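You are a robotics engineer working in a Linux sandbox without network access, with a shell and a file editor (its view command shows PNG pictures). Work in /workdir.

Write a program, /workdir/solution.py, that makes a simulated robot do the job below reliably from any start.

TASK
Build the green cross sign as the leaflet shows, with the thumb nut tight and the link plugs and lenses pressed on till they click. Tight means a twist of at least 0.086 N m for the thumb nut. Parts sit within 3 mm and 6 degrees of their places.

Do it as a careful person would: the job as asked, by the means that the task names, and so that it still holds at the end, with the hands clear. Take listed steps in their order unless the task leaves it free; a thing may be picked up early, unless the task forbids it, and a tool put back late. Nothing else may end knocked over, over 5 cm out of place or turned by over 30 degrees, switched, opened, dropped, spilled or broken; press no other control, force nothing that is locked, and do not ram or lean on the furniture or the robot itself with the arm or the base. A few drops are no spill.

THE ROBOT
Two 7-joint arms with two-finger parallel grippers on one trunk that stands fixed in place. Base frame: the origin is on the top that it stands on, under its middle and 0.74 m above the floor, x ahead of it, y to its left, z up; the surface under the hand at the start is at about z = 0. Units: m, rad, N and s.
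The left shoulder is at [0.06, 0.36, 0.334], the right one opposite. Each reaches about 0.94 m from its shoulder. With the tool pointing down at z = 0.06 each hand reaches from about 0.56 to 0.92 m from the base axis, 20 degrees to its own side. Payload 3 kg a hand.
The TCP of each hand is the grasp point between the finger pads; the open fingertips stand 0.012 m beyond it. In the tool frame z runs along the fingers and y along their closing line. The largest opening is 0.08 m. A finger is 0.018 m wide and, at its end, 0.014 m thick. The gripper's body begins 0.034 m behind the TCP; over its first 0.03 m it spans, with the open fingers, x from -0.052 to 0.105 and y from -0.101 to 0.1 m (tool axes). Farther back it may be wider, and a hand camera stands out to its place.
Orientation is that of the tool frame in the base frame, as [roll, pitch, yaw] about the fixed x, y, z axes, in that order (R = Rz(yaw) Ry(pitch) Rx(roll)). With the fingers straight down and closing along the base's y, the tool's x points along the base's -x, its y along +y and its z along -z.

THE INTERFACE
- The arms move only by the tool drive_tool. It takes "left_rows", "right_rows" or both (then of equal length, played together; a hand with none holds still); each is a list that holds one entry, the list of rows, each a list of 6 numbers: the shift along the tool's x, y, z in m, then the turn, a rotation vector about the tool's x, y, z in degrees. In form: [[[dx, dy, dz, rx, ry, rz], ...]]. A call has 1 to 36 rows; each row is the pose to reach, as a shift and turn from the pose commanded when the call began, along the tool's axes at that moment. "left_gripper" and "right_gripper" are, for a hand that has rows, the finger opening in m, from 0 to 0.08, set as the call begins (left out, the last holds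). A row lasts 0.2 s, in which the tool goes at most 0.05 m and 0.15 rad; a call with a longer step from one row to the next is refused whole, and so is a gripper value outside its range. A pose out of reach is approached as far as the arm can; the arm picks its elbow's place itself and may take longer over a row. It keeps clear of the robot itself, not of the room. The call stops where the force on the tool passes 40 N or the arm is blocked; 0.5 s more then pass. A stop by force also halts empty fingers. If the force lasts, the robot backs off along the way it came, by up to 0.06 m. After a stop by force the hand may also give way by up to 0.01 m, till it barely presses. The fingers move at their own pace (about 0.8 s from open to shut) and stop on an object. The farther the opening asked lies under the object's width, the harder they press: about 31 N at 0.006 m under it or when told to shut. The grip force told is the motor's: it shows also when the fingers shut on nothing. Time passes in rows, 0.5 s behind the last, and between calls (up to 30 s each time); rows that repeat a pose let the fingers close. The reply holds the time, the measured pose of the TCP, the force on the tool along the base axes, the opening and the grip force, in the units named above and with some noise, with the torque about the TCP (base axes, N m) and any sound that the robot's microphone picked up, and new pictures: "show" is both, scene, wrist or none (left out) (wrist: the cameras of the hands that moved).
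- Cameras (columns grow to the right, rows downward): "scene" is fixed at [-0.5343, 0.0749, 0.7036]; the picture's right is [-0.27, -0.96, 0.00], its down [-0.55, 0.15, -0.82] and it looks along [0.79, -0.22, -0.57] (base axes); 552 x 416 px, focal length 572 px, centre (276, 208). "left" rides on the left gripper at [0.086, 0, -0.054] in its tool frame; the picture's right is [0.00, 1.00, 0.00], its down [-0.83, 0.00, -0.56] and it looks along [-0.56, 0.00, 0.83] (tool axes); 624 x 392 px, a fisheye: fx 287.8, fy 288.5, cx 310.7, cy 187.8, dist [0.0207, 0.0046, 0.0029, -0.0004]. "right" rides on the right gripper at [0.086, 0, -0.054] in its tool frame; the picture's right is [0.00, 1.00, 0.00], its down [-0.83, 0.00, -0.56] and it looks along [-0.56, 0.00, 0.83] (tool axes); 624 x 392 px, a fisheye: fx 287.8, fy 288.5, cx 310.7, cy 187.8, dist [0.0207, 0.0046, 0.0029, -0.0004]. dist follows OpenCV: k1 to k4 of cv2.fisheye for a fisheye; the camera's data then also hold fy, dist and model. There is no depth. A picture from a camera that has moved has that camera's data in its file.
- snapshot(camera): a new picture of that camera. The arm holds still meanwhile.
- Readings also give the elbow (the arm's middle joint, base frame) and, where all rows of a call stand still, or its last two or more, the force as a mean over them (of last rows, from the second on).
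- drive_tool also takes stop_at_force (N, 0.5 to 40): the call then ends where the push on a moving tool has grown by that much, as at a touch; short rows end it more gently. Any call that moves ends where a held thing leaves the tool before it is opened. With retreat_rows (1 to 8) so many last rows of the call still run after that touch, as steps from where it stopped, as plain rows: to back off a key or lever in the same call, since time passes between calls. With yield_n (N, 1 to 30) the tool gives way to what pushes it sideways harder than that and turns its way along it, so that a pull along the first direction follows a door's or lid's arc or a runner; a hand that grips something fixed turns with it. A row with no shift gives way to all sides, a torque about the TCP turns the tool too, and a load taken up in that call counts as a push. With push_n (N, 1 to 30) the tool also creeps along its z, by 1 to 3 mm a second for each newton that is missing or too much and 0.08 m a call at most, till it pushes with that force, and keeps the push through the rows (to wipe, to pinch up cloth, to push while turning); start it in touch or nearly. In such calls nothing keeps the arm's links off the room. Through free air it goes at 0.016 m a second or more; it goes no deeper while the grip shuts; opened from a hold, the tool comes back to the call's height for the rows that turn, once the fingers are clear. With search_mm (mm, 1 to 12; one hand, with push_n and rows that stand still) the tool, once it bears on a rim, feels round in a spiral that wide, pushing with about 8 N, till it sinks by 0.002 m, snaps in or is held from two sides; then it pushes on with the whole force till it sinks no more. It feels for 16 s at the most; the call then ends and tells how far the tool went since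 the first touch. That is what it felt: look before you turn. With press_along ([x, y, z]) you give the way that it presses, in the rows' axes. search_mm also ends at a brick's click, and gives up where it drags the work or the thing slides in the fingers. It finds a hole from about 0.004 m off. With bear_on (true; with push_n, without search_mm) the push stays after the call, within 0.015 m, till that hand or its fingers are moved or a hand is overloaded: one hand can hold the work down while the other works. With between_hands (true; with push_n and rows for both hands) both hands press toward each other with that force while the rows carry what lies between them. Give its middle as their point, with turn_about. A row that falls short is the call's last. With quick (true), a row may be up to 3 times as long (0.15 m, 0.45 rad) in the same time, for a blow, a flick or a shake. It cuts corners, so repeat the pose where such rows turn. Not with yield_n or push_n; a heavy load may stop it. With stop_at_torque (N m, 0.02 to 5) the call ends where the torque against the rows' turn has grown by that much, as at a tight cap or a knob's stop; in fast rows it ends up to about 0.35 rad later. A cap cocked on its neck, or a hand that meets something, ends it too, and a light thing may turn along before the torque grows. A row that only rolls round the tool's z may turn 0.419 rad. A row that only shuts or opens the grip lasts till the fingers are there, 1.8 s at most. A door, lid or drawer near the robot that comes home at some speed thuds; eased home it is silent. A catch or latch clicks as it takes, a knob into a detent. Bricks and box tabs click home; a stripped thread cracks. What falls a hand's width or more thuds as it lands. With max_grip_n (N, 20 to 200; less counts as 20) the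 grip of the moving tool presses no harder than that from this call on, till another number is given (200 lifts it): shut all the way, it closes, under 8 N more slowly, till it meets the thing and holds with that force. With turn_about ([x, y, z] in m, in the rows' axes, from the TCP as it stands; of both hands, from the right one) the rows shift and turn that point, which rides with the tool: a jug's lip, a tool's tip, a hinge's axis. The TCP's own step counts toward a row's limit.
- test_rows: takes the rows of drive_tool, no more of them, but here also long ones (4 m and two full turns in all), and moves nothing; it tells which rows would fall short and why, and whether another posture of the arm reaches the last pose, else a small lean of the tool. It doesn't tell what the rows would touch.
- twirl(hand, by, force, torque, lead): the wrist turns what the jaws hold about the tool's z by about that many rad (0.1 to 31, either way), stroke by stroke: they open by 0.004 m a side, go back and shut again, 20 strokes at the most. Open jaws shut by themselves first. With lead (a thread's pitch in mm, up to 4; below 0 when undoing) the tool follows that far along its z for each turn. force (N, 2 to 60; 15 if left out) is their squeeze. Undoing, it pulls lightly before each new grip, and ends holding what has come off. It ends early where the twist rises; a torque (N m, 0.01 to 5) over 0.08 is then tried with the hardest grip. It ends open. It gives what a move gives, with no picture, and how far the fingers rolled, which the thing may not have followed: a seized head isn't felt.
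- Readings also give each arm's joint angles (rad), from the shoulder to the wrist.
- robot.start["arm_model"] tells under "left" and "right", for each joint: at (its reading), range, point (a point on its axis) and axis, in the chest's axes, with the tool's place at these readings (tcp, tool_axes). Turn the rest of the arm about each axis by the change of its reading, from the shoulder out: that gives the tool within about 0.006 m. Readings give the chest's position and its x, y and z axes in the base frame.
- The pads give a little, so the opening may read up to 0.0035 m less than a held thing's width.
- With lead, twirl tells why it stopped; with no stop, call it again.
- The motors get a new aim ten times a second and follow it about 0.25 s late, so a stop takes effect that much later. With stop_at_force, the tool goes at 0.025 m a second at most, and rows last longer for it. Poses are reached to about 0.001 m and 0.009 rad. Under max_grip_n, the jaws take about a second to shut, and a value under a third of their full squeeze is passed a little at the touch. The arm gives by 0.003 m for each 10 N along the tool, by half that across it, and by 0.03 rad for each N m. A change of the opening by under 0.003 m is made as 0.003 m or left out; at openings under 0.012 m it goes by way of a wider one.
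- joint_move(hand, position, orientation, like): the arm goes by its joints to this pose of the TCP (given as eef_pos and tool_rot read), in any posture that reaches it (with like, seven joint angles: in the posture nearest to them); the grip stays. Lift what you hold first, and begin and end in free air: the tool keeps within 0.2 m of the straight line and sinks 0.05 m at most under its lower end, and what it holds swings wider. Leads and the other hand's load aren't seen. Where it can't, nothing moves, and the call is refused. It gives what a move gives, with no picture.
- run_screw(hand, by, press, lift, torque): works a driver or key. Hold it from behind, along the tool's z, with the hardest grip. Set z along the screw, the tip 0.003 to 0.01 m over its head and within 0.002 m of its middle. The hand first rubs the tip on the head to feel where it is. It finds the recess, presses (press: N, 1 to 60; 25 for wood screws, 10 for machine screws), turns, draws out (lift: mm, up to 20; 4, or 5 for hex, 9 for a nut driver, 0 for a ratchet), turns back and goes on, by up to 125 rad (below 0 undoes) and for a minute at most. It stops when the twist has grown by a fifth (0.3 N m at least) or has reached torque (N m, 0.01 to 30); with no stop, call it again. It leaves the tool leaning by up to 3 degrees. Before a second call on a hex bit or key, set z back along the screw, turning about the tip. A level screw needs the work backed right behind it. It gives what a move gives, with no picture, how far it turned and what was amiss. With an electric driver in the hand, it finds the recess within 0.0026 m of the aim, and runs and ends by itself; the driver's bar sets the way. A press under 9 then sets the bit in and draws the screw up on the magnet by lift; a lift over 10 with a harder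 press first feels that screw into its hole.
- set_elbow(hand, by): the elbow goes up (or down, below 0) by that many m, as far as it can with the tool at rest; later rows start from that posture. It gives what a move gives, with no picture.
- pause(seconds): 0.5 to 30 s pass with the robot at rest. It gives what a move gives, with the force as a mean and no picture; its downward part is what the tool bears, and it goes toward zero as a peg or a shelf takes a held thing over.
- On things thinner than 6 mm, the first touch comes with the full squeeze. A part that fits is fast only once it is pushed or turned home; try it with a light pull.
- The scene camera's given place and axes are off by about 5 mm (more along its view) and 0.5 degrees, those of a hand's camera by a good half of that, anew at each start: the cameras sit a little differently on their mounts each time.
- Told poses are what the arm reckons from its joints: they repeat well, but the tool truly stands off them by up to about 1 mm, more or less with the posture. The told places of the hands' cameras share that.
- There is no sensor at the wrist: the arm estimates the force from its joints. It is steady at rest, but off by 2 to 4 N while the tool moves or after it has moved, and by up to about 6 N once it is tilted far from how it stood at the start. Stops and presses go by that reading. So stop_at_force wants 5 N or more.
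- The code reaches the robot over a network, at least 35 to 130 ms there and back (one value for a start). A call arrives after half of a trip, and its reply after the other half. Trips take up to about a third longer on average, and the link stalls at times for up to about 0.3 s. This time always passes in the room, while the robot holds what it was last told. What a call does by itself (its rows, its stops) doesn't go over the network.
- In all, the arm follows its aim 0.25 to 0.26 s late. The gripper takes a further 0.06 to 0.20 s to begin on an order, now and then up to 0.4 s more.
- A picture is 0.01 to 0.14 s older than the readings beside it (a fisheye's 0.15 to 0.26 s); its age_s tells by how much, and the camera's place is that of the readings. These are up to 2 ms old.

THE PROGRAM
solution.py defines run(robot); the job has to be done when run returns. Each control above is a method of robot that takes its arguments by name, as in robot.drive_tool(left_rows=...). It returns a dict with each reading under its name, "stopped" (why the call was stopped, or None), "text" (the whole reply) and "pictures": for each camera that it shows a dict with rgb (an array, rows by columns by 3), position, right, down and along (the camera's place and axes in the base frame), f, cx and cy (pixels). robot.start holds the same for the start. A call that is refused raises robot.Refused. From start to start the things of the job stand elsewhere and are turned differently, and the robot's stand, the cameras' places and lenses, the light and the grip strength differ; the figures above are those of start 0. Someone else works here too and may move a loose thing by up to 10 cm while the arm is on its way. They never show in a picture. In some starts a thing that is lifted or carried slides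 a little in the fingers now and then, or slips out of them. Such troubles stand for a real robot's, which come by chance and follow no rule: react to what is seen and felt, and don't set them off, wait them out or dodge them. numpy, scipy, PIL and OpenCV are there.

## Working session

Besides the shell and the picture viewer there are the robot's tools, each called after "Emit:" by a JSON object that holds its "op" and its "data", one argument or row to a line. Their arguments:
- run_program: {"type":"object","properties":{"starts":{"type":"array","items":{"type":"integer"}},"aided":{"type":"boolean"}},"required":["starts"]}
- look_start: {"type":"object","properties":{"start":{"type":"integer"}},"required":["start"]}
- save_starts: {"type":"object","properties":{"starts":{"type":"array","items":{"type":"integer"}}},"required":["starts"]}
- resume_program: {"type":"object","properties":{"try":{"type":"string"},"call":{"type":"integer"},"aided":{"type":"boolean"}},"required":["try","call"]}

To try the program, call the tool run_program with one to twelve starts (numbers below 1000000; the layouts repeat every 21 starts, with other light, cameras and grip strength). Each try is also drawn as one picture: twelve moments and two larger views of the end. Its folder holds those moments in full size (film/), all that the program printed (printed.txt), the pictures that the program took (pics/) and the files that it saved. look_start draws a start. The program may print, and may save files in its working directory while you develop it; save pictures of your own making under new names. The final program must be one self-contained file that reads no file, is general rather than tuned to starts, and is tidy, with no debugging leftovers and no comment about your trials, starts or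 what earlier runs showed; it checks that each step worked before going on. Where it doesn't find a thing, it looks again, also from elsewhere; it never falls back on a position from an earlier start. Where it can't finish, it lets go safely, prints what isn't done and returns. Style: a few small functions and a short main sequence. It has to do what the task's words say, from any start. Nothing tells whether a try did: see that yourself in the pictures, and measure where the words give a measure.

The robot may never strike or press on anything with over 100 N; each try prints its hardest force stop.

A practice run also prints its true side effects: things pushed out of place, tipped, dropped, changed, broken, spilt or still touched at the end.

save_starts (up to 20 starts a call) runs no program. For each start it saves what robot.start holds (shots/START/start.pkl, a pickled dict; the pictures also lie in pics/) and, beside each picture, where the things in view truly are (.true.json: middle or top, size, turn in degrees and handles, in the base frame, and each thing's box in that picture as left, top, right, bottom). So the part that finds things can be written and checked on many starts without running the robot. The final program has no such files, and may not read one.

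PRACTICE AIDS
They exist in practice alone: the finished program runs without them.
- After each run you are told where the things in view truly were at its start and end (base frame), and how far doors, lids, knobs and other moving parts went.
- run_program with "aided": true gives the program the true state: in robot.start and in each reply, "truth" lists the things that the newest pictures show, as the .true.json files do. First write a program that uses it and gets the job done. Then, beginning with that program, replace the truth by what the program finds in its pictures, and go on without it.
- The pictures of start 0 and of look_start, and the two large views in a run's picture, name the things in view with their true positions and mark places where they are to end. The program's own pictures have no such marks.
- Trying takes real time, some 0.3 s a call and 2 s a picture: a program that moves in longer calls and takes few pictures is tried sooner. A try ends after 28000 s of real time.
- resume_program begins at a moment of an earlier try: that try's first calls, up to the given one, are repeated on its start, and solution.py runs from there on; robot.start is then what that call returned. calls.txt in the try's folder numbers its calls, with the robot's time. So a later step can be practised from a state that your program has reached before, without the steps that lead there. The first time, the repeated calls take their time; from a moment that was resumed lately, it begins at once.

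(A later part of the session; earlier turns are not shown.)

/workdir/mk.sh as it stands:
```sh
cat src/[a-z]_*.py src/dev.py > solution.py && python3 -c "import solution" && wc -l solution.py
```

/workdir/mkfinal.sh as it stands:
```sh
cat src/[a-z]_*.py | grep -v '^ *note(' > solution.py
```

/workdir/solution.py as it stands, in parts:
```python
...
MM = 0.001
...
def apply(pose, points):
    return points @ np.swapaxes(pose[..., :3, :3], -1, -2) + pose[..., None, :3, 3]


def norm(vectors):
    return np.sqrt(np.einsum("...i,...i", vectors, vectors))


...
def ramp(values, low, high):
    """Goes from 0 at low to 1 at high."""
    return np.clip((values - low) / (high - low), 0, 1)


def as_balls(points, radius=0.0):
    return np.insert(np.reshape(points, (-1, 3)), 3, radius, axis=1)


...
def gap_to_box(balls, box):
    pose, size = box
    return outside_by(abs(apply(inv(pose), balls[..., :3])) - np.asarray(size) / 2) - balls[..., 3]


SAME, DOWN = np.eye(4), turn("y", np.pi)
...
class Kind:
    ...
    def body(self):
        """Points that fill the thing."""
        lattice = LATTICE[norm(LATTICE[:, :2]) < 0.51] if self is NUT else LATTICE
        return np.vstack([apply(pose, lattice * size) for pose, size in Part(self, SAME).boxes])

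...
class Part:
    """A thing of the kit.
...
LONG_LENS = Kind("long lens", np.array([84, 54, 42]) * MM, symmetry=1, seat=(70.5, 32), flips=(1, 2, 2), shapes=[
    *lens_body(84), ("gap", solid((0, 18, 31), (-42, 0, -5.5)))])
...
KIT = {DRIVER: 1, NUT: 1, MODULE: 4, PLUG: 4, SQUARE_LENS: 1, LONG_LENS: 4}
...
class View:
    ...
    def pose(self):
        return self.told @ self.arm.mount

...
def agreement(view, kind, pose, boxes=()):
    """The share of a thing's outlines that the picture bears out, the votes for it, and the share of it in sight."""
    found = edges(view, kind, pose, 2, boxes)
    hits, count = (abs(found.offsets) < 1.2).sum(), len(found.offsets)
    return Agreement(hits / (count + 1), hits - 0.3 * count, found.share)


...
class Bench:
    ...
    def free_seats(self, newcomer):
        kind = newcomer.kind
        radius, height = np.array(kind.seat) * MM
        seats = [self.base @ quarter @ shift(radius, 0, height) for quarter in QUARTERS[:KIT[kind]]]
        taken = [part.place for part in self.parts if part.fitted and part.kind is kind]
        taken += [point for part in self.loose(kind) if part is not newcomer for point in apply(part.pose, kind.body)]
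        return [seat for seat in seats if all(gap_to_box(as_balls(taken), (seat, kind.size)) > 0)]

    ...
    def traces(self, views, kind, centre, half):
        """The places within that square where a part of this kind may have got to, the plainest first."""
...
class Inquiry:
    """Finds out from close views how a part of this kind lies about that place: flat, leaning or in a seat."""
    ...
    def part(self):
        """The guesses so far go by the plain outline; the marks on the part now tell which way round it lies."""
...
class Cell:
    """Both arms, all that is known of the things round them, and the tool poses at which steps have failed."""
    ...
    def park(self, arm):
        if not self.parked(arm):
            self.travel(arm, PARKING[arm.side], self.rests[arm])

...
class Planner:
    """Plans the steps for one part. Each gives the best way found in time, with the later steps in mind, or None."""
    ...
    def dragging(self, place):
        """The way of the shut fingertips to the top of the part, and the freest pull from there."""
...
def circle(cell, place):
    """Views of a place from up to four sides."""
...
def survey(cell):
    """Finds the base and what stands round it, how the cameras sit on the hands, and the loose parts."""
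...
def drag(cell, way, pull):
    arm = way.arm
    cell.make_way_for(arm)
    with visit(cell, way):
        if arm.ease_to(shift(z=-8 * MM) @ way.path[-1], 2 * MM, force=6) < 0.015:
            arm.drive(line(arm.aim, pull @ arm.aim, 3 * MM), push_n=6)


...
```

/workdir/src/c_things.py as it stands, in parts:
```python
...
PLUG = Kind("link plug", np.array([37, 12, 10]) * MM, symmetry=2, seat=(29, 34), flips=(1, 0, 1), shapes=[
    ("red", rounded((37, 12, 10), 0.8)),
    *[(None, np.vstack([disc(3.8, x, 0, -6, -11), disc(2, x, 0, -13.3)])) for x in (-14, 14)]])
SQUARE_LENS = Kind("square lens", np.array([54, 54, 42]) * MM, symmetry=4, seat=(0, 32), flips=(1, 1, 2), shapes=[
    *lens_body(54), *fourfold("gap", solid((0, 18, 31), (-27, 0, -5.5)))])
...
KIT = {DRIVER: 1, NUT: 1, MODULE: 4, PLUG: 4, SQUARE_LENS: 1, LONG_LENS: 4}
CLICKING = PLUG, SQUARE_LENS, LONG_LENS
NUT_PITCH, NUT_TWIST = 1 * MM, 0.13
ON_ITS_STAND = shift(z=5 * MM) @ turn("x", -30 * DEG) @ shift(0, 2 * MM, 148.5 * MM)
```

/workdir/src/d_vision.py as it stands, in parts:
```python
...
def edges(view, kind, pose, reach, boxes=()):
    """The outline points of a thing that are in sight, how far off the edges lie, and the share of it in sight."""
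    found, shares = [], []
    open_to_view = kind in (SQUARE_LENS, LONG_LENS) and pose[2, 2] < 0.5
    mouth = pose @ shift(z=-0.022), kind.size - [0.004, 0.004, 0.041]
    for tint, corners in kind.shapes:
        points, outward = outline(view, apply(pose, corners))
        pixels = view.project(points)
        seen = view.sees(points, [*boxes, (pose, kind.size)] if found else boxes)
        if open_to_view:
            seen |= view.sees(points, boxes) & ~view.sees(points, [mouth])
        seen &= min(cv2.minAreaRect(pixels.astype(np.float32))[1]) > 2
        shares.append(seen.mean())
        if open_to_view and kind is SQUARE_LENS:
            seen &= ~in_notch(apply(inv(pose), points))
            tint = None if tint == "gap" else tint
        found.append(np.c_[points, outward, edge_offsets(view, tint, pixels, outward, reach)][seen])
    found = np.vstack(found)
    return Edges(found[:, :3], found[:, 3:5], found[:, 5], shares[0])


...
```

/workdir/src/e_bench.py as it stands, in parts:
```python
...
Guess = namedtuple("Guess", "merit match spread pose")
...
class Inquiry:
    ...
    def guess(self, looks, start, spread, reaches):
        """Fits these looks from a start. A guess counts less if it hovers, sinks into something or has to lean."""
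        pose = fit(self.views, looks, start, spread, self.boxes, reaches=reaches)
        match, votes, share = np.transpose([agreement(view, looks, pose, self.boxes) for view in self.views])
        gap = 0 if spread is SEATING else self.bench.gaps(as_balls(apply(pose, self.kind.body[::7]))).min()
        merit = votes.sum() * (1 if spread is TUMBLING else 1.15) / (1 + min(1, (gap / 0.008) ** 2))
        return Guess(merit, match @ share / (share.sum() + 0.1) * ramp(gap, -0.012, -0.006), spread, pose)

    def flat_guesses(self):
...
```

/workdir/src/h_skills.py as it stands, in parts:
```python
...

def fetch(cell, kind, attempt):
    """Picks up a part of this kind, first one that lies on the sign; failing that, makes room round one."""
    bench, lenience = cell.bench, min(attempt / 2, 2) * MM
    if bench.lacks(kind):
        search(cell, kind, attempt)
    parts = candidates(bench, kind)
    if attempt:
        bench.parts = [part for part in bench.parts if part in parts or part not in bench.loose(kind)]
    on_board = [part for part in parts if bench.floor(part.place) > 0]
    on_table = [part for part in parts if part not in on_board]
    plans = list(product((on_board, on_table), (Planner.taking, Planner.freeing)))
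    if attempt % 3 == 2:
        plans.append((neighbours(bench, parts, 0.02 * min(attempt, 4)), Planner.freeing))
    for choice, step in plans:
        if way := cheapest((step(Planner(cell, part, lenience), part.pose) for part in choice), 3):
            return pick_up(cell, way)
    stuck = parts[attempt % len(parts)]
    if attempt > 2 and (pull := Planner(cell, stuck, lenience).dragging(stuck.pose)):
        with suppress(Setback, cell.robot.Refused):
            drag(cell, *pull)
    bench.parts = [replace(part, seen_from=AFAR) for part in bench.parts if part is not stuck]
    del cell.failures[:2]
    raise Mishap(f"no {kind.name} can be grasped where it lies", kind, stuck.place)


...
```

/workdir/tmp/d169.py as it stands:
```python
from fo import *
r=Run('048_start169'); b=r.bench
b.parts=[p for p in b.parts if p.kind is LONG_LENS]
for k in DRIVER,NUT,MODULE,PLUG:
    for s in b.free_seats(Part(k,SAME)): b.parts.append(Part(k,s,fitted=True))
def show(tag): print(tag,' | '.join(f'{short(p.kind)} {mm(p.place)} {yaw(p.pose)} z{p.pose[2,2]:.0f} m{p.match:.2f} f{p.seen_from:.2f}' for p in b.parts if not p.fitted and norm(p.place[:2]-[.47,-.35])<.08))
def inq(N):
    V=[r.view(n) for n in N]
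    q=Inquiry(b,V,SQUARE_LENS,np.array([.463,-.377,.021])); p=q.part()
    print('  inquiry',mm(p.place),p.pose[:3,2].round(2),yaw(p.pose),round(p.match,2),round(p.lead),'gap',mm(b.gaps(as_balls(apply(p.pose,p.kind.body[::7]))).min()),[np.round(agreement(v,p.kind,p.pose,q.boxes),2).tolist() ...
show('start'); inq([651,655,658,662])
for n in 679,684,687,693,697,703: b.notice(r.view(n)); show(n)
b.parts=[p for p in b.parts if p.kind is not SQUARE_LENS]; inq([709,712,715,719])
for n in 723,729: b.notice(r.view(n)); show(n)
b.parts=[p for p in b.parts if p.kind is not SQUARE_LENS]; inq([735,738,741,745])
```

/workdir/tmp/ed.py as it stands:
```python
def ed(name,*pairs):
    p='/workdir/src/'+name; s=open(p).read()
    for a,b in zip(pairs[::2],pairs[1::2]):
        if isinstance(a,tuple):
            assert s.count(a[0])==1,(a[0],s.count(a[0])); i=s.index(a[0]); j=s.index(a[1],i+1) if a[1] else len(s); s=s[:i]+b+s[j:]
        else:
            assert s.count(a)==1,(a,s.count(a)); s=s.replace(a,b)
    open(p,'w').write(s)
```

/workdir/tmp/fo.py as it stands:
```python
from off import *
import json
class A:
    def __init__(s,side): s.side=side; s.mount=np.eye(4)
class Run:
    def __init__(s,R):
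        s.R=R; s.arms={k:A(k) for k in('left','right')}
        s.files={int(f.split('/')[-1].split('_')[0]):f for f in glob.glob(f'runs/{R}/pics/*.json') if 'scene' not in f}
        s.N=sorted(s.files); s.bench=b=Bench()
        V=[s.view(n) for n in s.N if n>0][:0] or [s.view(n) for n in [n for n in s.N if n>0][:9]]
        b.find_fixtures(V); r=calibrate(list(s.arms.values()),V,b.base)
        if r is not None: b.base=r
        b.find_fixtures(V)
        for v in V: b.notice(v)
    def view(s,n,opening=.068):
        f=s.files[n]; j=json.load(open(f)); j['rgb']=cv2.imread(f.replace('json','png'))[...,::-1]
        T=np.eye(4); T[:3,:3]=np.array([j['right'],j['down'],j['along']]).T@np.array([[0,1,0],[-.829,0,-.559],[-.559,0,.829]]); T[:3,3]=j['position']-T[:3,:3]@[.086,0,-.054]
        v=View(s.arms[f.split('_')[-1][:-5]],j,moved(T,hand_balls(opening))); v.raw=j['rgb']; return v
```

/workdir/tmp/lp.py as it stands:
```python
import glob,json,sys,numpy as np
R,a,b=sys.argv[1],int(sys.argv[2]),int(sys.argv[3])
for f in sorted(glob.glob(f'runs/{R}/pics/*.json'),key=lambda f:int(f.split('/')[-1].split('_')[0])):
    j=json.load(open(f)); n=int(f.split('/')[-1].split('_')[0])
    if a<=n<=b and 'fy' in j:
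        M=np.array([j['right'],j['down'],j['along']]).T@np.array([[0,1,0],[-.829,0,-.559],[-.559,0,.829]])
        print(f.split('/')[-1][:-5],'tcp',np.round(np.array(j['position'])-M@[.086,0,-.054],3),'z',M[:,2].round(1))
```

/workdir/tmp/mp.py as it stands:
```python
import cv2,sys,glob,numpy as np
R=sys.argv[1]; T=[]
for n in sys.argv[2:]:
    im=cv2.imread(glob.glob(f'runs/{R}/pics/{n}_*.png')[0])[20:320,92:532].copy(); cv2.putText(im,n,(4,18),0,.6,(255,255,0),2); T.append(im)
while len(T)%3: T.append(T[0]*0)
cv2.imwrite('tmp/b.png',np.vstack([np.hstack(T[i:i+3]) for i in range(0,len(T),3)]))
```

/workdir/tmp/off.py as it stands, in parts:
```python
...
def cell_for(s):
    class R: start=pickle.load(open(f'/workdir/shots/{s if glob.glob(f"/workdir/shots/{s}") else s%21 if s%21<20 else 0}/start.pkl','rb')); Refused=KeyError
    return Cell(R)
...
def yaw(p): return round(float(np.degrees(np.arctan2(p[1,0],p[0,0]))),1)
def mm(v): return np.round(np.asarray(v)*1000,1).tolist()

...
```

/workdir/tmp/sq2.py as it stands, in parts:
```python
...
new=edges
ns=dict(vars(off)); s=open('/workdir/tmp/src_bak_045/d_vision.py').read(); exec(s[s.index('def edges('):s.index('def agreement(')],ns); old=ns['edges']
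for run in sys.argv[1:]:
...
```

```bash
cd /workdir && python3 tmp/lp.py 048_start186 990 1445 | awk '{printf "%s; ", $0; if (NR%2==0) print ""}' | tr -s ' '
```

```text
994_right tcp [ 0.312 -0.06 0.094] z [-0.5 0. -0.9]; 1009_left tcp [ 0.25 -0.059 0.124] z [ 0. 0. -1.]; 
1014_left tcp [ 0.253 -0.061 0.124] z [ 0. -0. -1.]; 1021_left tcp [ 0.251 -0.06 0.124] z [-0. 0. -1.]; 
1025_left tcp [ 0.331 -0.204 0.141] z [-0. -0. -1.]; 1041_right tcp [ 0.284 -0.482 0.124] z [-0.3 0. -0.9]; 
1050_right tcp [ 0.284 -0.559 0.3 ] z [ 0. 0. -1.]; 1054_right tcp [ 0.338 -0.428 0.301] z [-0. -0. -1.]; 
1057_right tcp [ 0.296 -0.556 0.171] z [-0. 0. -1.]; 1061_right tcp [ 0.253 -0.632 0.3 ] z [-0. 0. -1.]; 
1065_right tcp [ 0.253 -0.633 0.251] z [-0. 0. -1.]; 1075_right tcp [ 0.169 -0.559 0.093] z [-0.3 0.4 -0.8]; 
1082_right tcp [ 0.17 -0.557 0.092] z [-0.3 0.4 -0.8]; 1088_right tcp [ 0.349 -0.058 0.095] z [ 0.5 -0. -0.9]; 
1104_left tcp [ 0.41 -0.059 0.124] z [-0. 0. -1.]; 1114_left tcp [ 0.371 -0.057 0.171] z [ 0. 0. -1.]; 
1119_left tcp [ 0.413 -0.099 0.171] z [-0. 0. -1.]; 1123_left tcp [ 0.454 -0.057 0.171] z [-0. 0. -1.]; 
1126_left tcp [ 0.412 -0.016 0.171] z [ 0. -0. -1.]; 1130_left tcp [ 0.394 -0.058 0.124] z [-0. 0. -1.]; 
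1138_left tcp [ 0.394 -0.059 0.124] z [-0. -0. -1.]; 1142_left tcp [ 0.261 -0.275 0.141] z [ 0. -0. -1.]; 
1157_right tcp [ 0.245 -0.544 0.123] z [-0.4 0.1 -0.9]; 1162_right tcp [ 0.253 -0.609 0.17 ] z [ 0. 0. -1.]; 
1166_right tcp [ 0.297 -0.565 0.17 ] z [-0. 0. -1.]; 1169_right tcp [ 0.297 -0.565 0.25 ] z [-0. 0. -1.]; 
1178_right tcp [ 0.248 -0.553 0.122] z [ 0.1 -0.4 -0.9]; 1186_right tcp [ 0.25 -0.611 0.17 ] z [ 0. 0. -1.]; 
1191_right tcp [ 0.294 -0.567 0.17 ] z [-0. 0. -1.]; 1194_right tcp [ 0.294 -0.567 0.25 ] z [-0. 0. -1.]; 
1202_right tcp [ 0.25 -0.554 0.123] z [ 0. -0.4 -0.9]; 1211_right tcp [ 0.25 -0.612 0.171] z [-0. 0. -1.]; 
1215_right tcp [ 0.294 -0.567 0.171] z [ 0. -0. -1.]; 1218_right tcp [ 0.294 -0.567 0.25 ] z [-0. 0. -1.]; 
1225_right tcp [ 0.233 -0.552 0.124] z [-0.2 0.3 -0.9]; 1234_right tcp [ 0.25 -0.611 0.17 ] z [ 0. 0. -1.]; 
1238_right tcp [ 0.293 -0.566 0.17 ] z [-0. -0. -1.]; 1241_right tcp [ 0.293 -0.567 0.25 ] z [-0. 0. -1.]; 
1250_right tcp [ 0.234 -0.538 0.122] z [-0.1 -0.2 -1. ]; 1256_right tcp [ 0.251 -0.613 0.171] z [ 0. 0. -1.]; 
1260_right tcp [ 0.295 -0.568 0.171] z [-0. 0. -1.]; 1263_right tcp [ 0.296 -0.569 0.25 ] z [-0. 0. -1.]; 
1270_right tcp [ 0.238 -0.568 0.123] z [ 0.4 -0.1 -0.9]; 1277_right tcp [ 0.239 -0.562 0.123] z [ 0.4 -0.1 -0.9]; 
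1285_right tcp [ 0.408 -0.071 0.121] z [ 0. 0.3 -1. ]; 1301_left tcp [ 0.41 -0.06 0.124] z [-0. -0. -1.]; 
1309_left tcp [ 0.409 -0.06 0.125] z [-0. -0. -1.]; 1314_left tcp [ 0.332 -0.345 0.139] z [-0. 0. -1.]; 
1323_left tcp [ 0.331 -0.345 0.139] z [-0. 0. -1.]; 1333_left tcp [ 0.249 -0.059 0.121] z [ 0. 0. -1.]; 
1342_left tcp [ 0.209 -0.06 0.171] z [ 0. 0. -1.]; 1346_left tcp [ 0.251 -0.101 0.171] z [ 0. 0. -1.]; 
1349_left tcp [ 0.292 -0.06 0.171] z [-0. 0. -1.]; 1352_left tcp [ 0.251 -0.018 0.171] z [-0. -0. -1.]; 
1363_left tcp [ 0.209 -0.06 0.171] z [ 0. 0. -1.]; 1367_left tcp [ 0.251 -0.101 0.171] z [ 0. 0. -1.]; 
1370_left tcp [ 0.293 -0.06 0.171] z [-0. 0. -1.]; 1373_left tcp [ 0.251 -0.018 0.171] z [-0. -0. -1.]; 
1383_left tcp [ 0.217 -0.06 0.172] z [ 0. 0. -1.]; 1387_left tcp [ 0.258 -0.102 0.171] z [ 0. 0. -1.]; 
1390_left tcp [ 0.299 -0.06 0.171] z [-0. 0. -1.]; 1393_left tcp [ 0.257 -0.019 0.171] z [ 0. -0. -1.]; 
1404_left tcp [ 0.223 -0.06 0.172] z [ 0. -0. -1.]; 1408_left tcp [ 0.264 -0.102 0.172] z [ 0. 0. -1.]; 
1411_left tcp [ 0.305 -0.06 0.171] z [-0. 0. -1.]; 1414_left tcp [ 0.264 -0.019 0.171] z [ 0. -0. -1.]; 
1424_left tcp [ 0.228 -0.06 0.171] z [ 0. 0. -1.]; 1428_left tcp [ 0.27 -0.102 0.171] z [ 0. 0. -1.]; 
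1431_left tcp [ 0.311 -0.06 0.171] z [-0. 0. -1.]; 1434_left tcp [ 0.269 -0.019 0.171] z [ 0. -0. -1.]; 
1440_left tcp [ 0.25 -0.06 0.096] z [ 0.4 -0. -0.9]; 
```

```bash
cd /workdir && python3 tmp/mp.py 048_start186 1041 1157 1162 1166 1169 1270 1342 1367 1440; python3 tmp/lp.py 048_start186 1435 1600
```

```text
1440_left tcp [ 0.25  -0.06   0.096] z [ 0.4 -0.  -0.9]
1447_left tcp [ 0.25  -0.06   0.095] z [ 0.4 -0.  -0.9]
1453_left tcp [0.25  0.009 0.075] z [ 0.  -0.9 -0.4]
1465_left tcp [ 0.251 -0.085  0.138] z [ 0.   0.4 -0.9]
1472_left tcp [ 0.251 -0.085  0.138] z [ 0.   0.4 -0.9]
1477_left tcp [0.251 0.027 0.067] z [-0.  -0.8 -0.5]
1487_left tcp [ 0.251 -0.058  0.124] z [ 0.  0. -1.]
1494_left tcp [ 0.251 -0.065  0.124] z [ 0.  0. -1.]
1499_left tcp [ 0.331 -0.345  0.141] z [ 0.  0. -1.]
```

View /workdir/tmp/b.png

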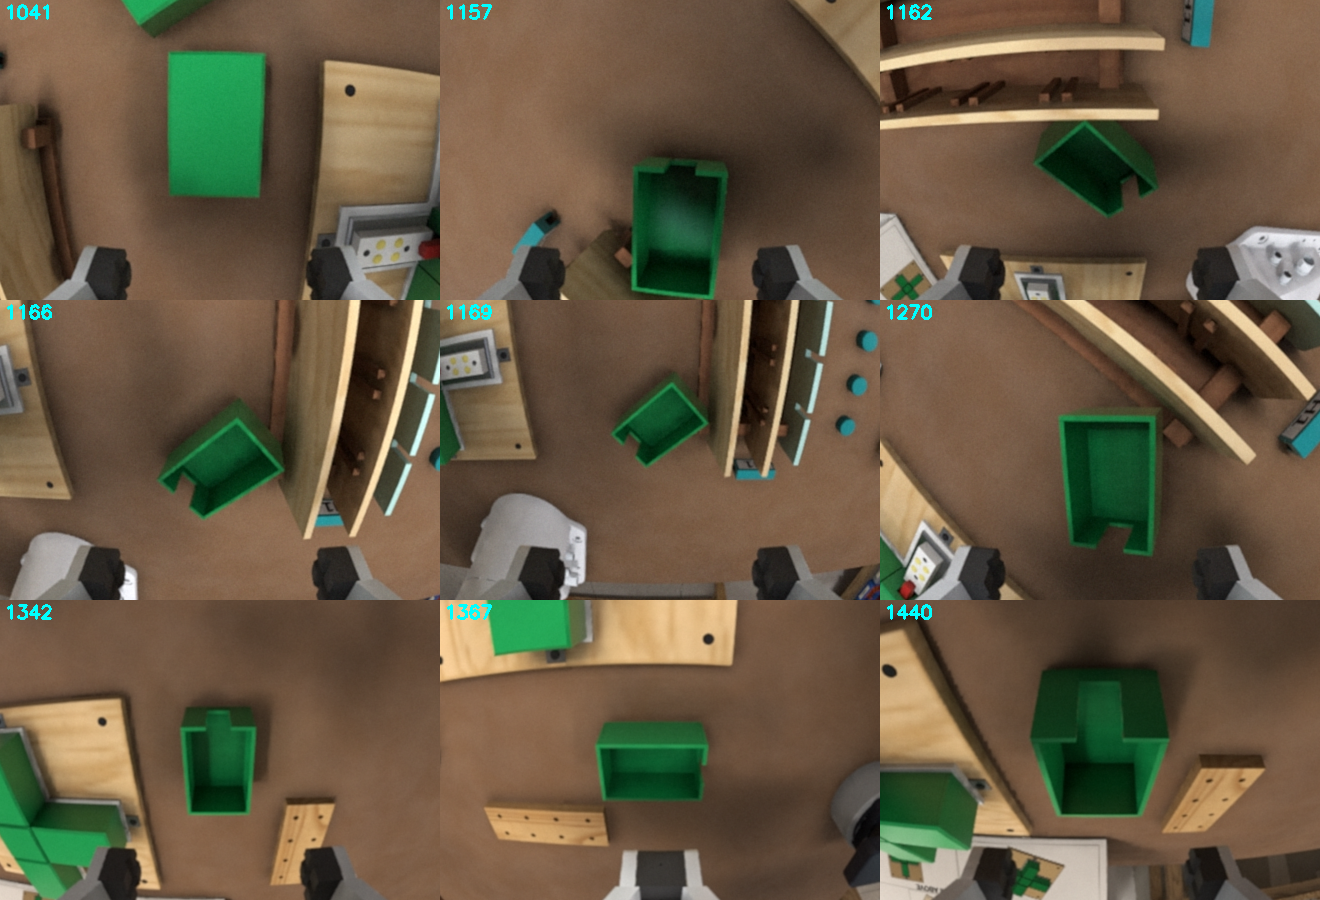

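```bash
cd /workdir && sed -n 1392,1476p solution.py; sed -n 1236,1244p solution.py; cat > tmp/d186.py <<'E'
from fo import *
r=Run('048_start186'); b=r.bench
print('base',mm(b.base[:3,3]),yaw(b.base),'rack',mm(b.rack[:3,3]),yaw(b.rack),'block',mm(b.block[:3,3]))
b.parts=[]
for k in KIT:
    for s in b.free_seats(Part(k,SAME)):
        if k is not LONG_LENS or s[1,3]>-.32: b.parts.append(Part(k,s,fitted=True))
def inq(N,c):
    V=[r.view(n) for n in N]
    for place in b.traces(V,LONG_LENS,c,.25)+[c]:
        q=Inquiry(b,V,LONG_LENS,place); p=q.part(); B=as_balls(apply(p.pose,p.kind.body[::7]))
        print(N,mm(place),'->',mm(p.place),p.pose[:3,2].round(2),yaw(p.pose),round(p.match,2),round(p.lead),'gaps',mm([gap_to_box(B,x).min() for x in b.fixtures[-3:]]),[np.round(agreement(v,p.kind,p.pose,q.boxes),2).tolist() for v in V])
    return p
inq([1162,1166],np.array([.253,-.566,.021])); inq([1211,1215],np.array([.25,-.567,.021])); inq([1050,1054,1057,1061],np.array([.284,-.5,.021]))
p=inq([1342,1346,1349,1352],np.array([.25,-.06,.021]))
pickle.dump((b.base,b.leaflet,b.block,b.rack,p.pose),open('tmp/s186.pkl','wb'))
cell=cell_for(18); cell.bench=b; b.parts.append(p)
for step in Planner.taking,Planner.freeing:
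    t=time.time(); w=step(Planner(cell,p,2*MM),p.pose); print(step.__name__,w and (w.arm.side,round(w.cost,1)),round(time.time()-t))
E
OMP_NUM_THREADS=1 python3 tmp/d186.py; awk '$1>=1300 && $1<=1400 {if ($2-p>12) print; p=$2}' runs/048_start186/calls.txt
```

```text
    def fitting(self, arm, grip):
        """The way to a free seat, if the part is held by the middle of its top."""
        if -grip[2, 2] < np.cos(8 * DEG) or norm(inv(grip)[:2, 3]) > 0.012:
            return None
        places = [seat @ twin for seat in self.bench.free_seats(self.part) for twin in self.kind.twins]
        opening = self.width(grip) + 6 * MM
        return cheapest(self.reach(arm, place @ inv(grip), opening, place) for place in places)

    def handovers(self, giver, grip):
        """Ways of both arms to hand over a part that is not held from its top, so that the other hand can fit it."""
        if grip[2, 2] < -0.5 or abs(grip[1, 0]) < 0.9:
            return
        giving, opening = hand_balls(min(self.width(grip) + 8 * MM, 0.08)), self.kind.size[1] + 0.012
        for _, tool, _ in grasps(self.kind, SAME, TO_FIT[:1]):
            between_hands = gap_to_balls(moved(grip @ tool, hand_balls(opening)), giving).min()
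            if abs(tool[1, 1]) > 0.9 and between_hands >= 4 * MM - self.lenience:
                if onward := self.fitting(self.cell.other(giver), inv(tool)):
                    yield from self.meetings(giver, giving, grip @ tool, opening, onward)

    def meetings(self, giver, giving, beside, opening, onward):
        """Ways of the hands to meet, the taker's at this pose beside the giver's, both pointing down and inward."""
        cell, taker = self.cell, self.cell.other(giver)
        across, up = unit(np.array([0, 0, 1]) - beside[:3, 2]), -unit(np.array([0.001, 0, 1]) + beside[:3, 2])
        for pitch, place in product((0, 10, -10), MEETING_PLACES):
            frame, pose = turn("x", pitch * DEG), shift(*place)
            inward = frame[:3, 1] * (1 if giver is cell.right else -1)
            pose[:3, :3] = Rotation.align_vectors([inward, frame[:3, 2]], [across, up])[0].as_matrix()
            offer, path = [pose @ shift(z=-0.06), pose], [pose @ beside @ shift(z=-0.05), pose @ beside]
            posture, cost = cell.posture_for(giver, offer, giving, cell.rests[taker])
            failures = cell.failures_at(giver, pose)
            if posture is None or failures > 1 or self.bench.gaps(moved(np.array([pose, *path]), giving)).min() < 0.03:
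                continue
            other, more = cell.posture_for(taker, path, hand_balls(opening), giver.posture_next_to(posture, pose))
            if other is not None:
                yield Handover(Way(giver, offer, posture, 0, cost), Way(taker, path, other, opening, more),
                               cost + more + onward.cost + 4 * failures)

    @remembered
    def finishing(self, arm, grip):
        return self.fitting(arm, grip) or cheapest(self.handovers(arm, grip), 2)

    def leads_on(self, stage):
        """Whether the part could be taken to a free seat if it lay upright on this stage."""
        places = [stage @ eighth @ self.kind.resting(SAME) for eighth in EIGHTHS]
        return any(self.picking(place, TO_FIT[:1], self.fitting) for place in places)

    @cached_property
    def stages(self):
        """Roomy places on the corners of the board and round it, where the part can be put down, with their costs."""
        spots = [(0.088, 0.088, 6 * MM)] + [(0.215, side, -6 * MM) for side in (0, -0.08, 0.08)]
        stages = [self.bench.base @ quarter @ shift(*spot) for spot in spots for quarter in QUARTERS]
        balls = as_balls([stage[:3, 3] for stage in stages], norm(self.kind.size) / 2)
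        room = np.min([gap_to_box(balls, box) for box in self.bench.boxes(self.part)[1:]], 0)
        costs = np.maximum(0, 2.5 - room / 0.01) + (balls[:, 2] < 6 * MM)
        usable = (i for i in np.argsort(costs) if room[i] > 3 * MM - 4 * self.lenience and self.leads_on(stages[i]))
        return [(stages[i], costs[i]) for i in islice(usable, 6)]

    def lyings(self, grip, flips):
        """How the part can be set on the ground from this grip so that it needs that many more flips, with the costs.

        It may be let go leaning a little, and then rocks flat. If it sits deep in the fingers, it is let go higher.
        """
        faces = {tuple(way[2, :3]): way for way in CUBE_TURNS if self.kind.flips_left(way) == flips}
        for lean, way in product((0, 7, -7, 14, -14), faces.values()):
            lying = self.kind.resting(centred(way @ inv(grip) @ turn("y", lean * DEG) @ grip))
            tool, slant = lying @ inv(grip), (way @ inv(grip))[2, 2]
            lean_helps = slant > -0.9 and tool[2, 2] <= slant + 1e-6
            palm, tips = moved(tool, PALM), apply(tool, solid((18, 0, 0), (0, 0, 12)))
            if (palm[:, 2] - palm[:, 3]).min() > -8 * MM and (lean_helps or not lean):
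                yield shift(z=np.clip(MM - tips[:, 2].min(), 0, 4 * self.lenience)) @ lying, abs(lean) / 7

    @remembered
    def laying(self, arm, grip, flips):
        """The way to put the part down so that it needs that many more flips and can be taken on."""
        askew = 0 if self.kind is NUT else np.sqrt(max(0, 1 - abs(grip[1, :3]).max() ** 2))
        opening = min(self.width(grip) + 0.01 + 0.03 * askew, 0.08)

        def options():
            for (lying, cost), eighth, (stage, tight) in product(self.lyings(grip, flips), EIGHTHS, self.stages):
                place = stage @ eighth @ lying
                if way := self.reach(arm, place @ inv(grip), opening, place):
                    yield followed_by(way, self.taking(self.bench.settled(self.kind, place)), cost + tight)

        return cheapest(options(), 4 + 3 * flips)


# ---------------------------------------------------------------- choosing how a part gets to its seat

Manner = namedtuple("Manner", "cost tilt roll skew end sweep spare above")
Handover = namedtuple("Handover", "giving taking cost")
MEETING_PLACES = (0.355, -0.06, 0.11), (0.3, -0.05, 0.18)
PLANNING_SECONDS = 60


base [331.2, -274.6, 6.0] 0.1 rack [336.1, -645.5, 42.0] 179.9 block [380.6, 35.6, 6.0]
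[1162, 1166] [247.8, -555.5, 21.0] -> [253.1, -568.1, 23.8] [ 0.02 -0.09 -1.  ] -47.4 0.0 7 gaps [-2.6, -12.7, 26.4] [[0.46, 26.5, 0.61], [0.79, 98.0, 0.86]]
[1162, 1166] [253.0, -566.0, 21.0] -> [253.2, -568.1, 23.8] [ 0.02 -0.09 -1.  ] -47.4 0.0 5 gaps [-2.7, -12.8, 26.3] [[0.46, 26.5, 0.61], [0.77, 95.0, 0.86]]
[1211, 1215] [250.0, -556.5, 21.0] -> [253.3, -568.2, 24.1] [ 0.03 -0.09 -1.  ] -47.4 0.0 2 gaps [-2.8, -12.9, 26.2] [[0.44, 23.7, 0.59], [0.79, 99.4, 0.86]]
[1211, 1215] [250.0, -567.0, 21.0] -> [253.4, -568.3, 24.0] [ 0.03 -0.09 -1.  ] -47.4 0.0 7 gaps [-2.9, -12.9, 26.1] [[0.46, 26.7, 0.59], [0.82, 104.7, 0.85]]
[1050, 1054, 1057, 1061] [252.5, -557.8, 21.0] -> [253.5, -568.0, 24.6] [ 0.02 -0.1  -1.  ] -47.5 0.0 7 gaps [-2.6, -12.7, 26.4] [[0.44, 21.6, 0.82], [0.71, 47.1, 1.0], [0.75, 92.4, 0.86], [0.59, 36.1, 0.73]]
[1050, 1054, 1057, 1061] [137.0, -510.5, 21.0] -> [135.8, -507.0, 21.0] [0. 0. 1.] 123.3 0.78 15 gaps [95.2, 98.2, 93.3] [[0.72, 30.0, 1.0], [0.96, 33.3, 1.0], [0.69, 33.5, 1.0], [0.85, 36.5, 1.0]]
[1050, 1054, 1057, 1061] [284.0, -500.0, 21.0] -> [250.6, -564.4, 14.3] [ 0.75  0.65 -0.16] 98.9 0 -9 gaps [15.0, 0.3, 40.2] [[0.2, -8.5, 0.84], [0.28, -0.6, 0.93], [0.34, 3.0, 0.88], [0.15, -12.8, 0.83]]
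[1342, 1346, 1349, 1352] [255.2, -60.0, 21.0] -> [250.9, -59.9, 21.0] [-0.  0. -1.] 0.2 0.54 9 gaps [529.3, 510.4, 558.3] [[0.49, 42.8, 1.0], [0.55, 55.2, 1.0], [0.6, 67.5, 1.0], [0.59, 63.2, 1.0]]
[1342, 1346, 1349, 1352] [250.0, -60.0, 21.0] -> [251.0, -59.9, 21.0] [-0. -0. -1.] 0.2 0.55 15 gaps [529.3, 510.4, 558.2] [[0.49, 42.8, 1.0], [0.55, 54.2, 1.0], [0.6, 68.5, 1.0], [0.6, 65.2, 1.0]]
recall ('left', np.float64(5.0)) 2
freeing ('left', np.float64(2.1)) 2
1300 2423.8 s joint_move
1306 2449.6 s drive_tool
1326 2503.8 s drive_tool
1346 2561.8 s drive_tool
1366 2613.1 s drive_tool
```

```bash
cd /workdir/tmp && grep -n "failures" ../src/*.py | cut -c1-150; python3 - <<'E'
from ed import ed
ed('c_things.py','''CLICKING = PLUG, SQUARE_LENS, LONG_LENS
''','''LENSES = SQUARE_LENS, LONG_LENS
CLICKING = PLUG, *LENSES
''')
ed('d_vision.py','kind in (SQUARE_LENS, LONG_LENS) and','kind in LENSES and')
ed('e_bench.py',
'''        """Fits these looks from a start. A guess counts less if it hovers, sinks into something or has to lean."""
''','''        """Fits these looks from a start. A guess counts less if it hovers, sinks into something or has to lean.

        A lens has more leeway: it can overhang the feet of the rack, or have pushed a neighbour aside.
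        """
''',
'''        return Guess(merit, match @ share / (share.sum() + 0.1) * ramp(gap, -0.012, -0.006), spread, pose)
''','''        has_room = ramp(gap + 7 * MM * (self.kind in LENSES), -0.012, -0.006)
        return Guess(merit, match @ share / (share.sum() + 0.1) * has_room, spread, pose)
''')
E
cd /workdir; OMP_NUM_THREADS=1 python3 tmp/d186.py | cut -c1-130 & OMP_NUM_THREADS=1 python3 tmp/sq.py 169 | cut -d'|' -f1,2; OMP_NUM_THREADS=1 python3 tmp/d169.py | grep inquiry; wait
sh mk.sh; cat >> solution.py <<'E'

def _run(robot):
    cell = Cell(robot)
    survey(cell)
    b = cell.bench
    def truth():
        r = robot.snapshot(camera="scene")
        print([(t["centre"], t["yaw"], t["tilt"]) for t in r["truth"] if t["name"] == "link plug" and t["centre"][2] < .03])
    place = np.array([.235, -.073, .006])
    for _ in range(2):
        b.parts = [p for p in b.parts if p.kind is not PLUG]
        p = Inquiry(b, circle(cell, place), PLUG, place).part(); b.parts.append(p)
        way, pull = Planner(cell, p, 1.5 * MM).dragging(p.pose)
        print(p.place.round(4), p.match, way.arm.side, pull[:3, 3].round(3))
        drag(cell, way, pull); cell.park(way.arm); truth()
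        place = p.place + pull[:3, 3] * .8
E
```

```text
../src/f_cell.py:25:        self.failures, self.dice = [], np.random.default_rng(0)
../src/f_cell.py:30:    def failures_at(self, arm, tool):
../src/f_cell.py:31:        return sum(other is arm and near(tool, failed, 0.012, 12 * DEG) for other, failed in self.failures)
../src/g_plan.py:151:        if not path or cell.failures_at(arm, tool) > 1:
../src/g_plan.py:154:        cost += tight + 4 * cell.failures_at(arm, tool)
../src/g_plan.py:187:            failures = cell.failures_at(giver, pose)
../src/g_plan.py:188:            if posture is None or failures > 1 or self.bench.gaps(moved(np.array([pose, *path]), giving)).min() < 0.03:
../src/g_plan.py:193:                               cost + more + onward.cost + 4 * failures)
../src/h_skills.py:189:        cell.failures.append((arm, way.path[-1]))
../src/h_skills.py:246:    del cell.failures[:1]
../src/h_skills.py:392:    del cell.failures[:2]
169  | old [463, -376, 21] z-1.0 m0.59 l222 
169  | old [463, -376, 21] z-1.0 m0.59 l204 
169 false, lenses known  | old [505, -323, 18] z-1.0 m0.00 l2 
169 false, on unknown long lens  | old [505, -323, 21] z1.0 m0.34 l21 
169 false, nothing  | old [432, -347, 19] z0.8 m0.00 l-36 
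  inquiry [463.5, -375.7, 21.0] [-0. -0. -1.] 39.5 0.6 88 gap -8.5 [[0.63, 53.4, 0.89], [0.63, 56.0, 1.0], [0.55, 41.1, 0.8], [0.65, 53.0, 0.77]]
  inquiry [463.3, -375.9, 21.0] [ 0.  0. -1.] 39.6 0.59 211 gap 0.0 [[0.63, 61.9, 1.0], [0.67, 69.6, 1.0], [0.58, 49.1, 0.89], [0.56, 48.8, 1.0]]
  inquiry [463.3, -375.9, 21.0] [ 0.  0. -1.] 39.9 0.6 219 gap -0.0 [[0.62, 61.3, 1.0], [0.62, 60.9, 1.0], [0.6, 53.1, 0.89], [0.6, 56.5, 1.0]]
2035 solution.py
```

Emit:
{"op": "resume_program", "data": {
  "try": "045_start160",
  "call": 600,
  "aided": true
}}

```text
start 160: the program ran to its end; ended at 1350 s after 110 calls; force stops 0; side effects: none; picture: runs/049_start160/film.png
truly, at the start (base frame, m): driver block middle [0.171, -0.106, 0.006], turned -41.0 degrees; light module middle [0.267, -0.002, 0.006], turned 134.0 degrees; light module middle [0.18, -0.307, 0.006], turned -126.0 degrees; light module middle [0.257, 0.189, 0.006], turned -65.0 degrees; light module middle [0.329, 0.159, 0.006], turned -127.0 degrees; square lens middle [0.302, -0.499, 0.021], turned 72.0 degrees; link plug middle [0.181, -0.004, 0.006], turned -137.0 degrees; long lens middle [0.491, -0.293, 0.021], turned 131.0 degrees; link plug middle [0.327, 0.049, 0.006], turned -141.0 degrees; long lens middle [0.554, -0.376, 0.021], turned 34.0 degrees; link plug middle [0.239, -0.074, 0.006], turned -104.0 degrees; long lens middle [0.574, -0.236, 0.021], turned 62.0 degrees; link plug middle [0.133, -0.187, 0.006], turned 75.0 degrees; long lens middle [0.633, -0.298, 0.021], turned 46.0 degrees; sign leaflet middle [0.551, 0.021, 0.133], turned -45.0 degrees; side panel middle [0.61, -0.418, 0.046], turned -135.0 degrees
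truly, at the end (base frame, m): driver block middle [0.358, -0.172, 0.028], turned 135.0 degrees; light module middle [0.407, -0.123, 0.028], turned 45.0 degrees; light module middle [0.385, -0.064, 0.018], turned 54.0 degrees; light module middle [0.408, -0.222, 0.028], turned -45.0 degrees; light module middle [0.308, -0.123, 0.028], turned 135.0 degrees; thumb nut middle [0.358, -0.173, 0.041], turned -86.0 degrees; square lens middle [0.302, -0.499, 0.021], turned 72.0 degrees; link plug middle [0.378, -0.153, 0.036], turned 45.0 degrees; long lens middle [0.491, -0.293, 0.021], turned 131.0 degrees; link plug middle [0.338, -0.152, 0.036], turned -45.0 degrees; long lens middle [0.554, -0.376, 0.021], turned 34.0 degrees; link plug middle [0.26, -0.042, 0.006], turned -103.0 degrees; long lens middle [0.574, -0.236, 0.021], turned 62.0 degrees; link plug middle [0.378, -0.193, 0.036], turned -45.0 degrees; long lens middle [0.633, -0.298, 0.021], turned 46.0 degrees
[ 0.2344 -0.073   0.006 ] 0.7529585334463383 left [-0.013  0.032  0.   ]
[([0.226, -0.042, 0.006], -104.0, 90)]
[ 0.2216 -0.0415  0.006 ] 0.702486165752079 left [0.035 0.    0.   ]
[([0.26, -0.042, 0.006], -103.0, 90)]
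```

```bash
cd /workdir && cp tmp/final_045.py solution.py
```

```text
(no output)
```

```bash
cd /workdir/tmp && python3 - <<'E'
from ed import ed
ed('h_skills.py',
'''def fetch(cell, kind, attempt):''',
'''def eludes(cell, part):
    """Whether the part is known to be there, but the hands have failed at it time and again."""
    return part.tumbled and sum(norm(tool[:3, 3] - part.place) < 0.03 for _, tool in cell.failures) > 2


def fetch(cell, kind, attempt):''',
'''    on_table = [part for part in parts if part not in on_board]
''','''    on_table = [part for part in parts if part not in on_board and not eludes(cell, part)]
''')
E
cd /workdir; OMP_NUM_THREADS=1 python3 tmp/d186.py 2>&1 | cut -c1-130; sh mkfinal.sh; python3 -m pyflakes solution.py 2>&1 | head -5; python3 -c "import solution"; awk 'length>120' solution.py; diff tmp/final_045.py solution.py; rm -rf __pycache__; cp solution.py tmp/final_050.py
```

```text
base [331.2, -274.6, 6.0] 0.1 rack [336.1, -645.5, 42.0] 179.9 block [380.6, 35.6, 6.0]
[1162, 1166] [247.8, -555.5, 21.0] -> [253.1, -568.1, 23.8] [ 0.02 -0.09 -1.  ] -47.4 0.61 7 gaps [-2.6, -12.7, 26.4] [[0.46, 26.5
[1162, 1166] [253.0, -566.0, 21.0] -> [253.2, -568.1, 23.8] [ 0.02 -0.09 -1.  ] -47.4 0.6 5 gaps [-2.7, -12.8, 26.3] [[0.46, 26.5,
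[1211, 1215] [250.0, -556.5, 21.0] -> [253.3, -568.2, 24.1] [ 0.03 -0.09 -1.  ] -47.4 0.61 2 gaps [-2.8, -12.9, 26.2] [[0.44, 23.7
[1211, 1215] [250.0, -567.0, 21.0] -> [253.4, -568.3, 24.0] [ 0.03 -0.09 -1.  ] -47.4 0.63 7 gaps [-2.9, -12.9, 26.1] [[0.46, 26.7
[1050, 1054, 1057, 1061] [252.5, -557.8, 21.0] -> [253.5, -568.0, 24.6] [ 0.02 -0.1  -1.  ] -47.5 0.61 7 gaps [-2.6, -12.7, 26.4] 
[1050, 1054, 1057, 1061] [137.0, -510.5, 21.0] -> [135.8, -507.0, 21.0] [0. 0. 1.] 123.3 0.78 15 gaps [95.2, 98.2, 93.3] [[0.72, 3
[1050, 1054, 1057, 1061] [284.0, -500.0, 21.0] -> [250.6, -564.4, 14.3] [ 0.75  0.65 -0.16] 98.9 0 -9 gaps [15.0, 0.3, 40.2] [[0.2
[1342, 1346, 1349, 1352] [255.2, -60.0, 21.0] -> [250.9, -59.9, 21.0] [-0.  0. -1.] 0.2 0.54 9 gaps [529.3, 510.4, 558.3] [[0.49, 
[1342, 1346, 1349, 1352] [250.0, -60.0, 21.0] -> [251.0, -59.9, 21.0] [-0. -0. -1.] 0.2 0.55 15 gaps [529.3, 510.4, 558.2] [[0.49,
recall ('left', np.float64(5.0)) 2
freeing ('left', np.float64(2.1)) 3
python3.13: No module named pyflakes
564c564,565
< CLICKING = PLUG, SQUARE_LENS, LONG_LENS
---
> LENSES = SQUARE_LENS, LONG_LENS
> CLICKING = PLUG, *LENSES
695a697,701
> def in_notch(points):
>     """Which points of a square lens's outlines, in its own frame, lie across the open end of a notch."""
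>     return (abs(points[:, :2]).min(1) <= 8 * MM) & (points[:, 2] <= 0)
> 
> 
699c705
<     open_to_view = kind in (SQUARE_LENS, LONG_LENS) and pose[2, 2] < 0.5
---
>     open_to_view = kind in LENSES and pose[2, 2] < 0.5
708a715,717
>         if open_to_view and kind is SQUARE_LENS:
>             seen &= ~in_notch(apply(inv(pose), points))
>             tint = None if tint == "gap" else tint
1039c1048,1051
<         """Fits these looks from a start. A guess counts less if it hovers, sinks into something or has to lean."""
---
>         """Fits these looks from a start. A guess counts less if it hovers, sinks into something or has to lean.
> 
>         A lens has more leeway: it can overhang the feet of the rack, or have pushed a neighbour aside.
>         """
1044c1056,1057
<         return Guess(merit, match @ share / (share.sum() + 0.1) * ramp(gap, -0.012, -0.006), spread, pose)
---
>         has_room = ramp(gap + 7 * MM * (self.kind in LENSES), -0.012, -0.006)
>         return Guess(merit, match @ share / (share.sum() + 0.1) * has_room, spread, pose)
1313,1314c1326,1327
<         in_notch = kind is SQUARE_LENS and side[2, 2] < 0 and abs(end) < 1
<         if width > 0.072 or in_notch or (roll and height < 0.02) or (skew and is_round):
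---
>         at_notch = kind is SQUARE_LENS and side[2, 2] < 0 and abs(end) < 1
>         if width > 0.072 or at_notch or (roll and height < 0.02) or (skew and is_round):
1869a1883,1887
> def eludes(cell, part):
>     """Whether the part is known to be there, but the hands have failed at it time and again."""
>     return part.tumbled and sum(norm(tool[:3, 3] - part.place) < 0.03 for _, tool in cell.failures) > 2
> 
> 
1879c1897
<     on_table = [part for part in parts if part not in on_board]
---
>     on_table = [part for part in parts if part not in on_board and not eludes(cell, part)]
```

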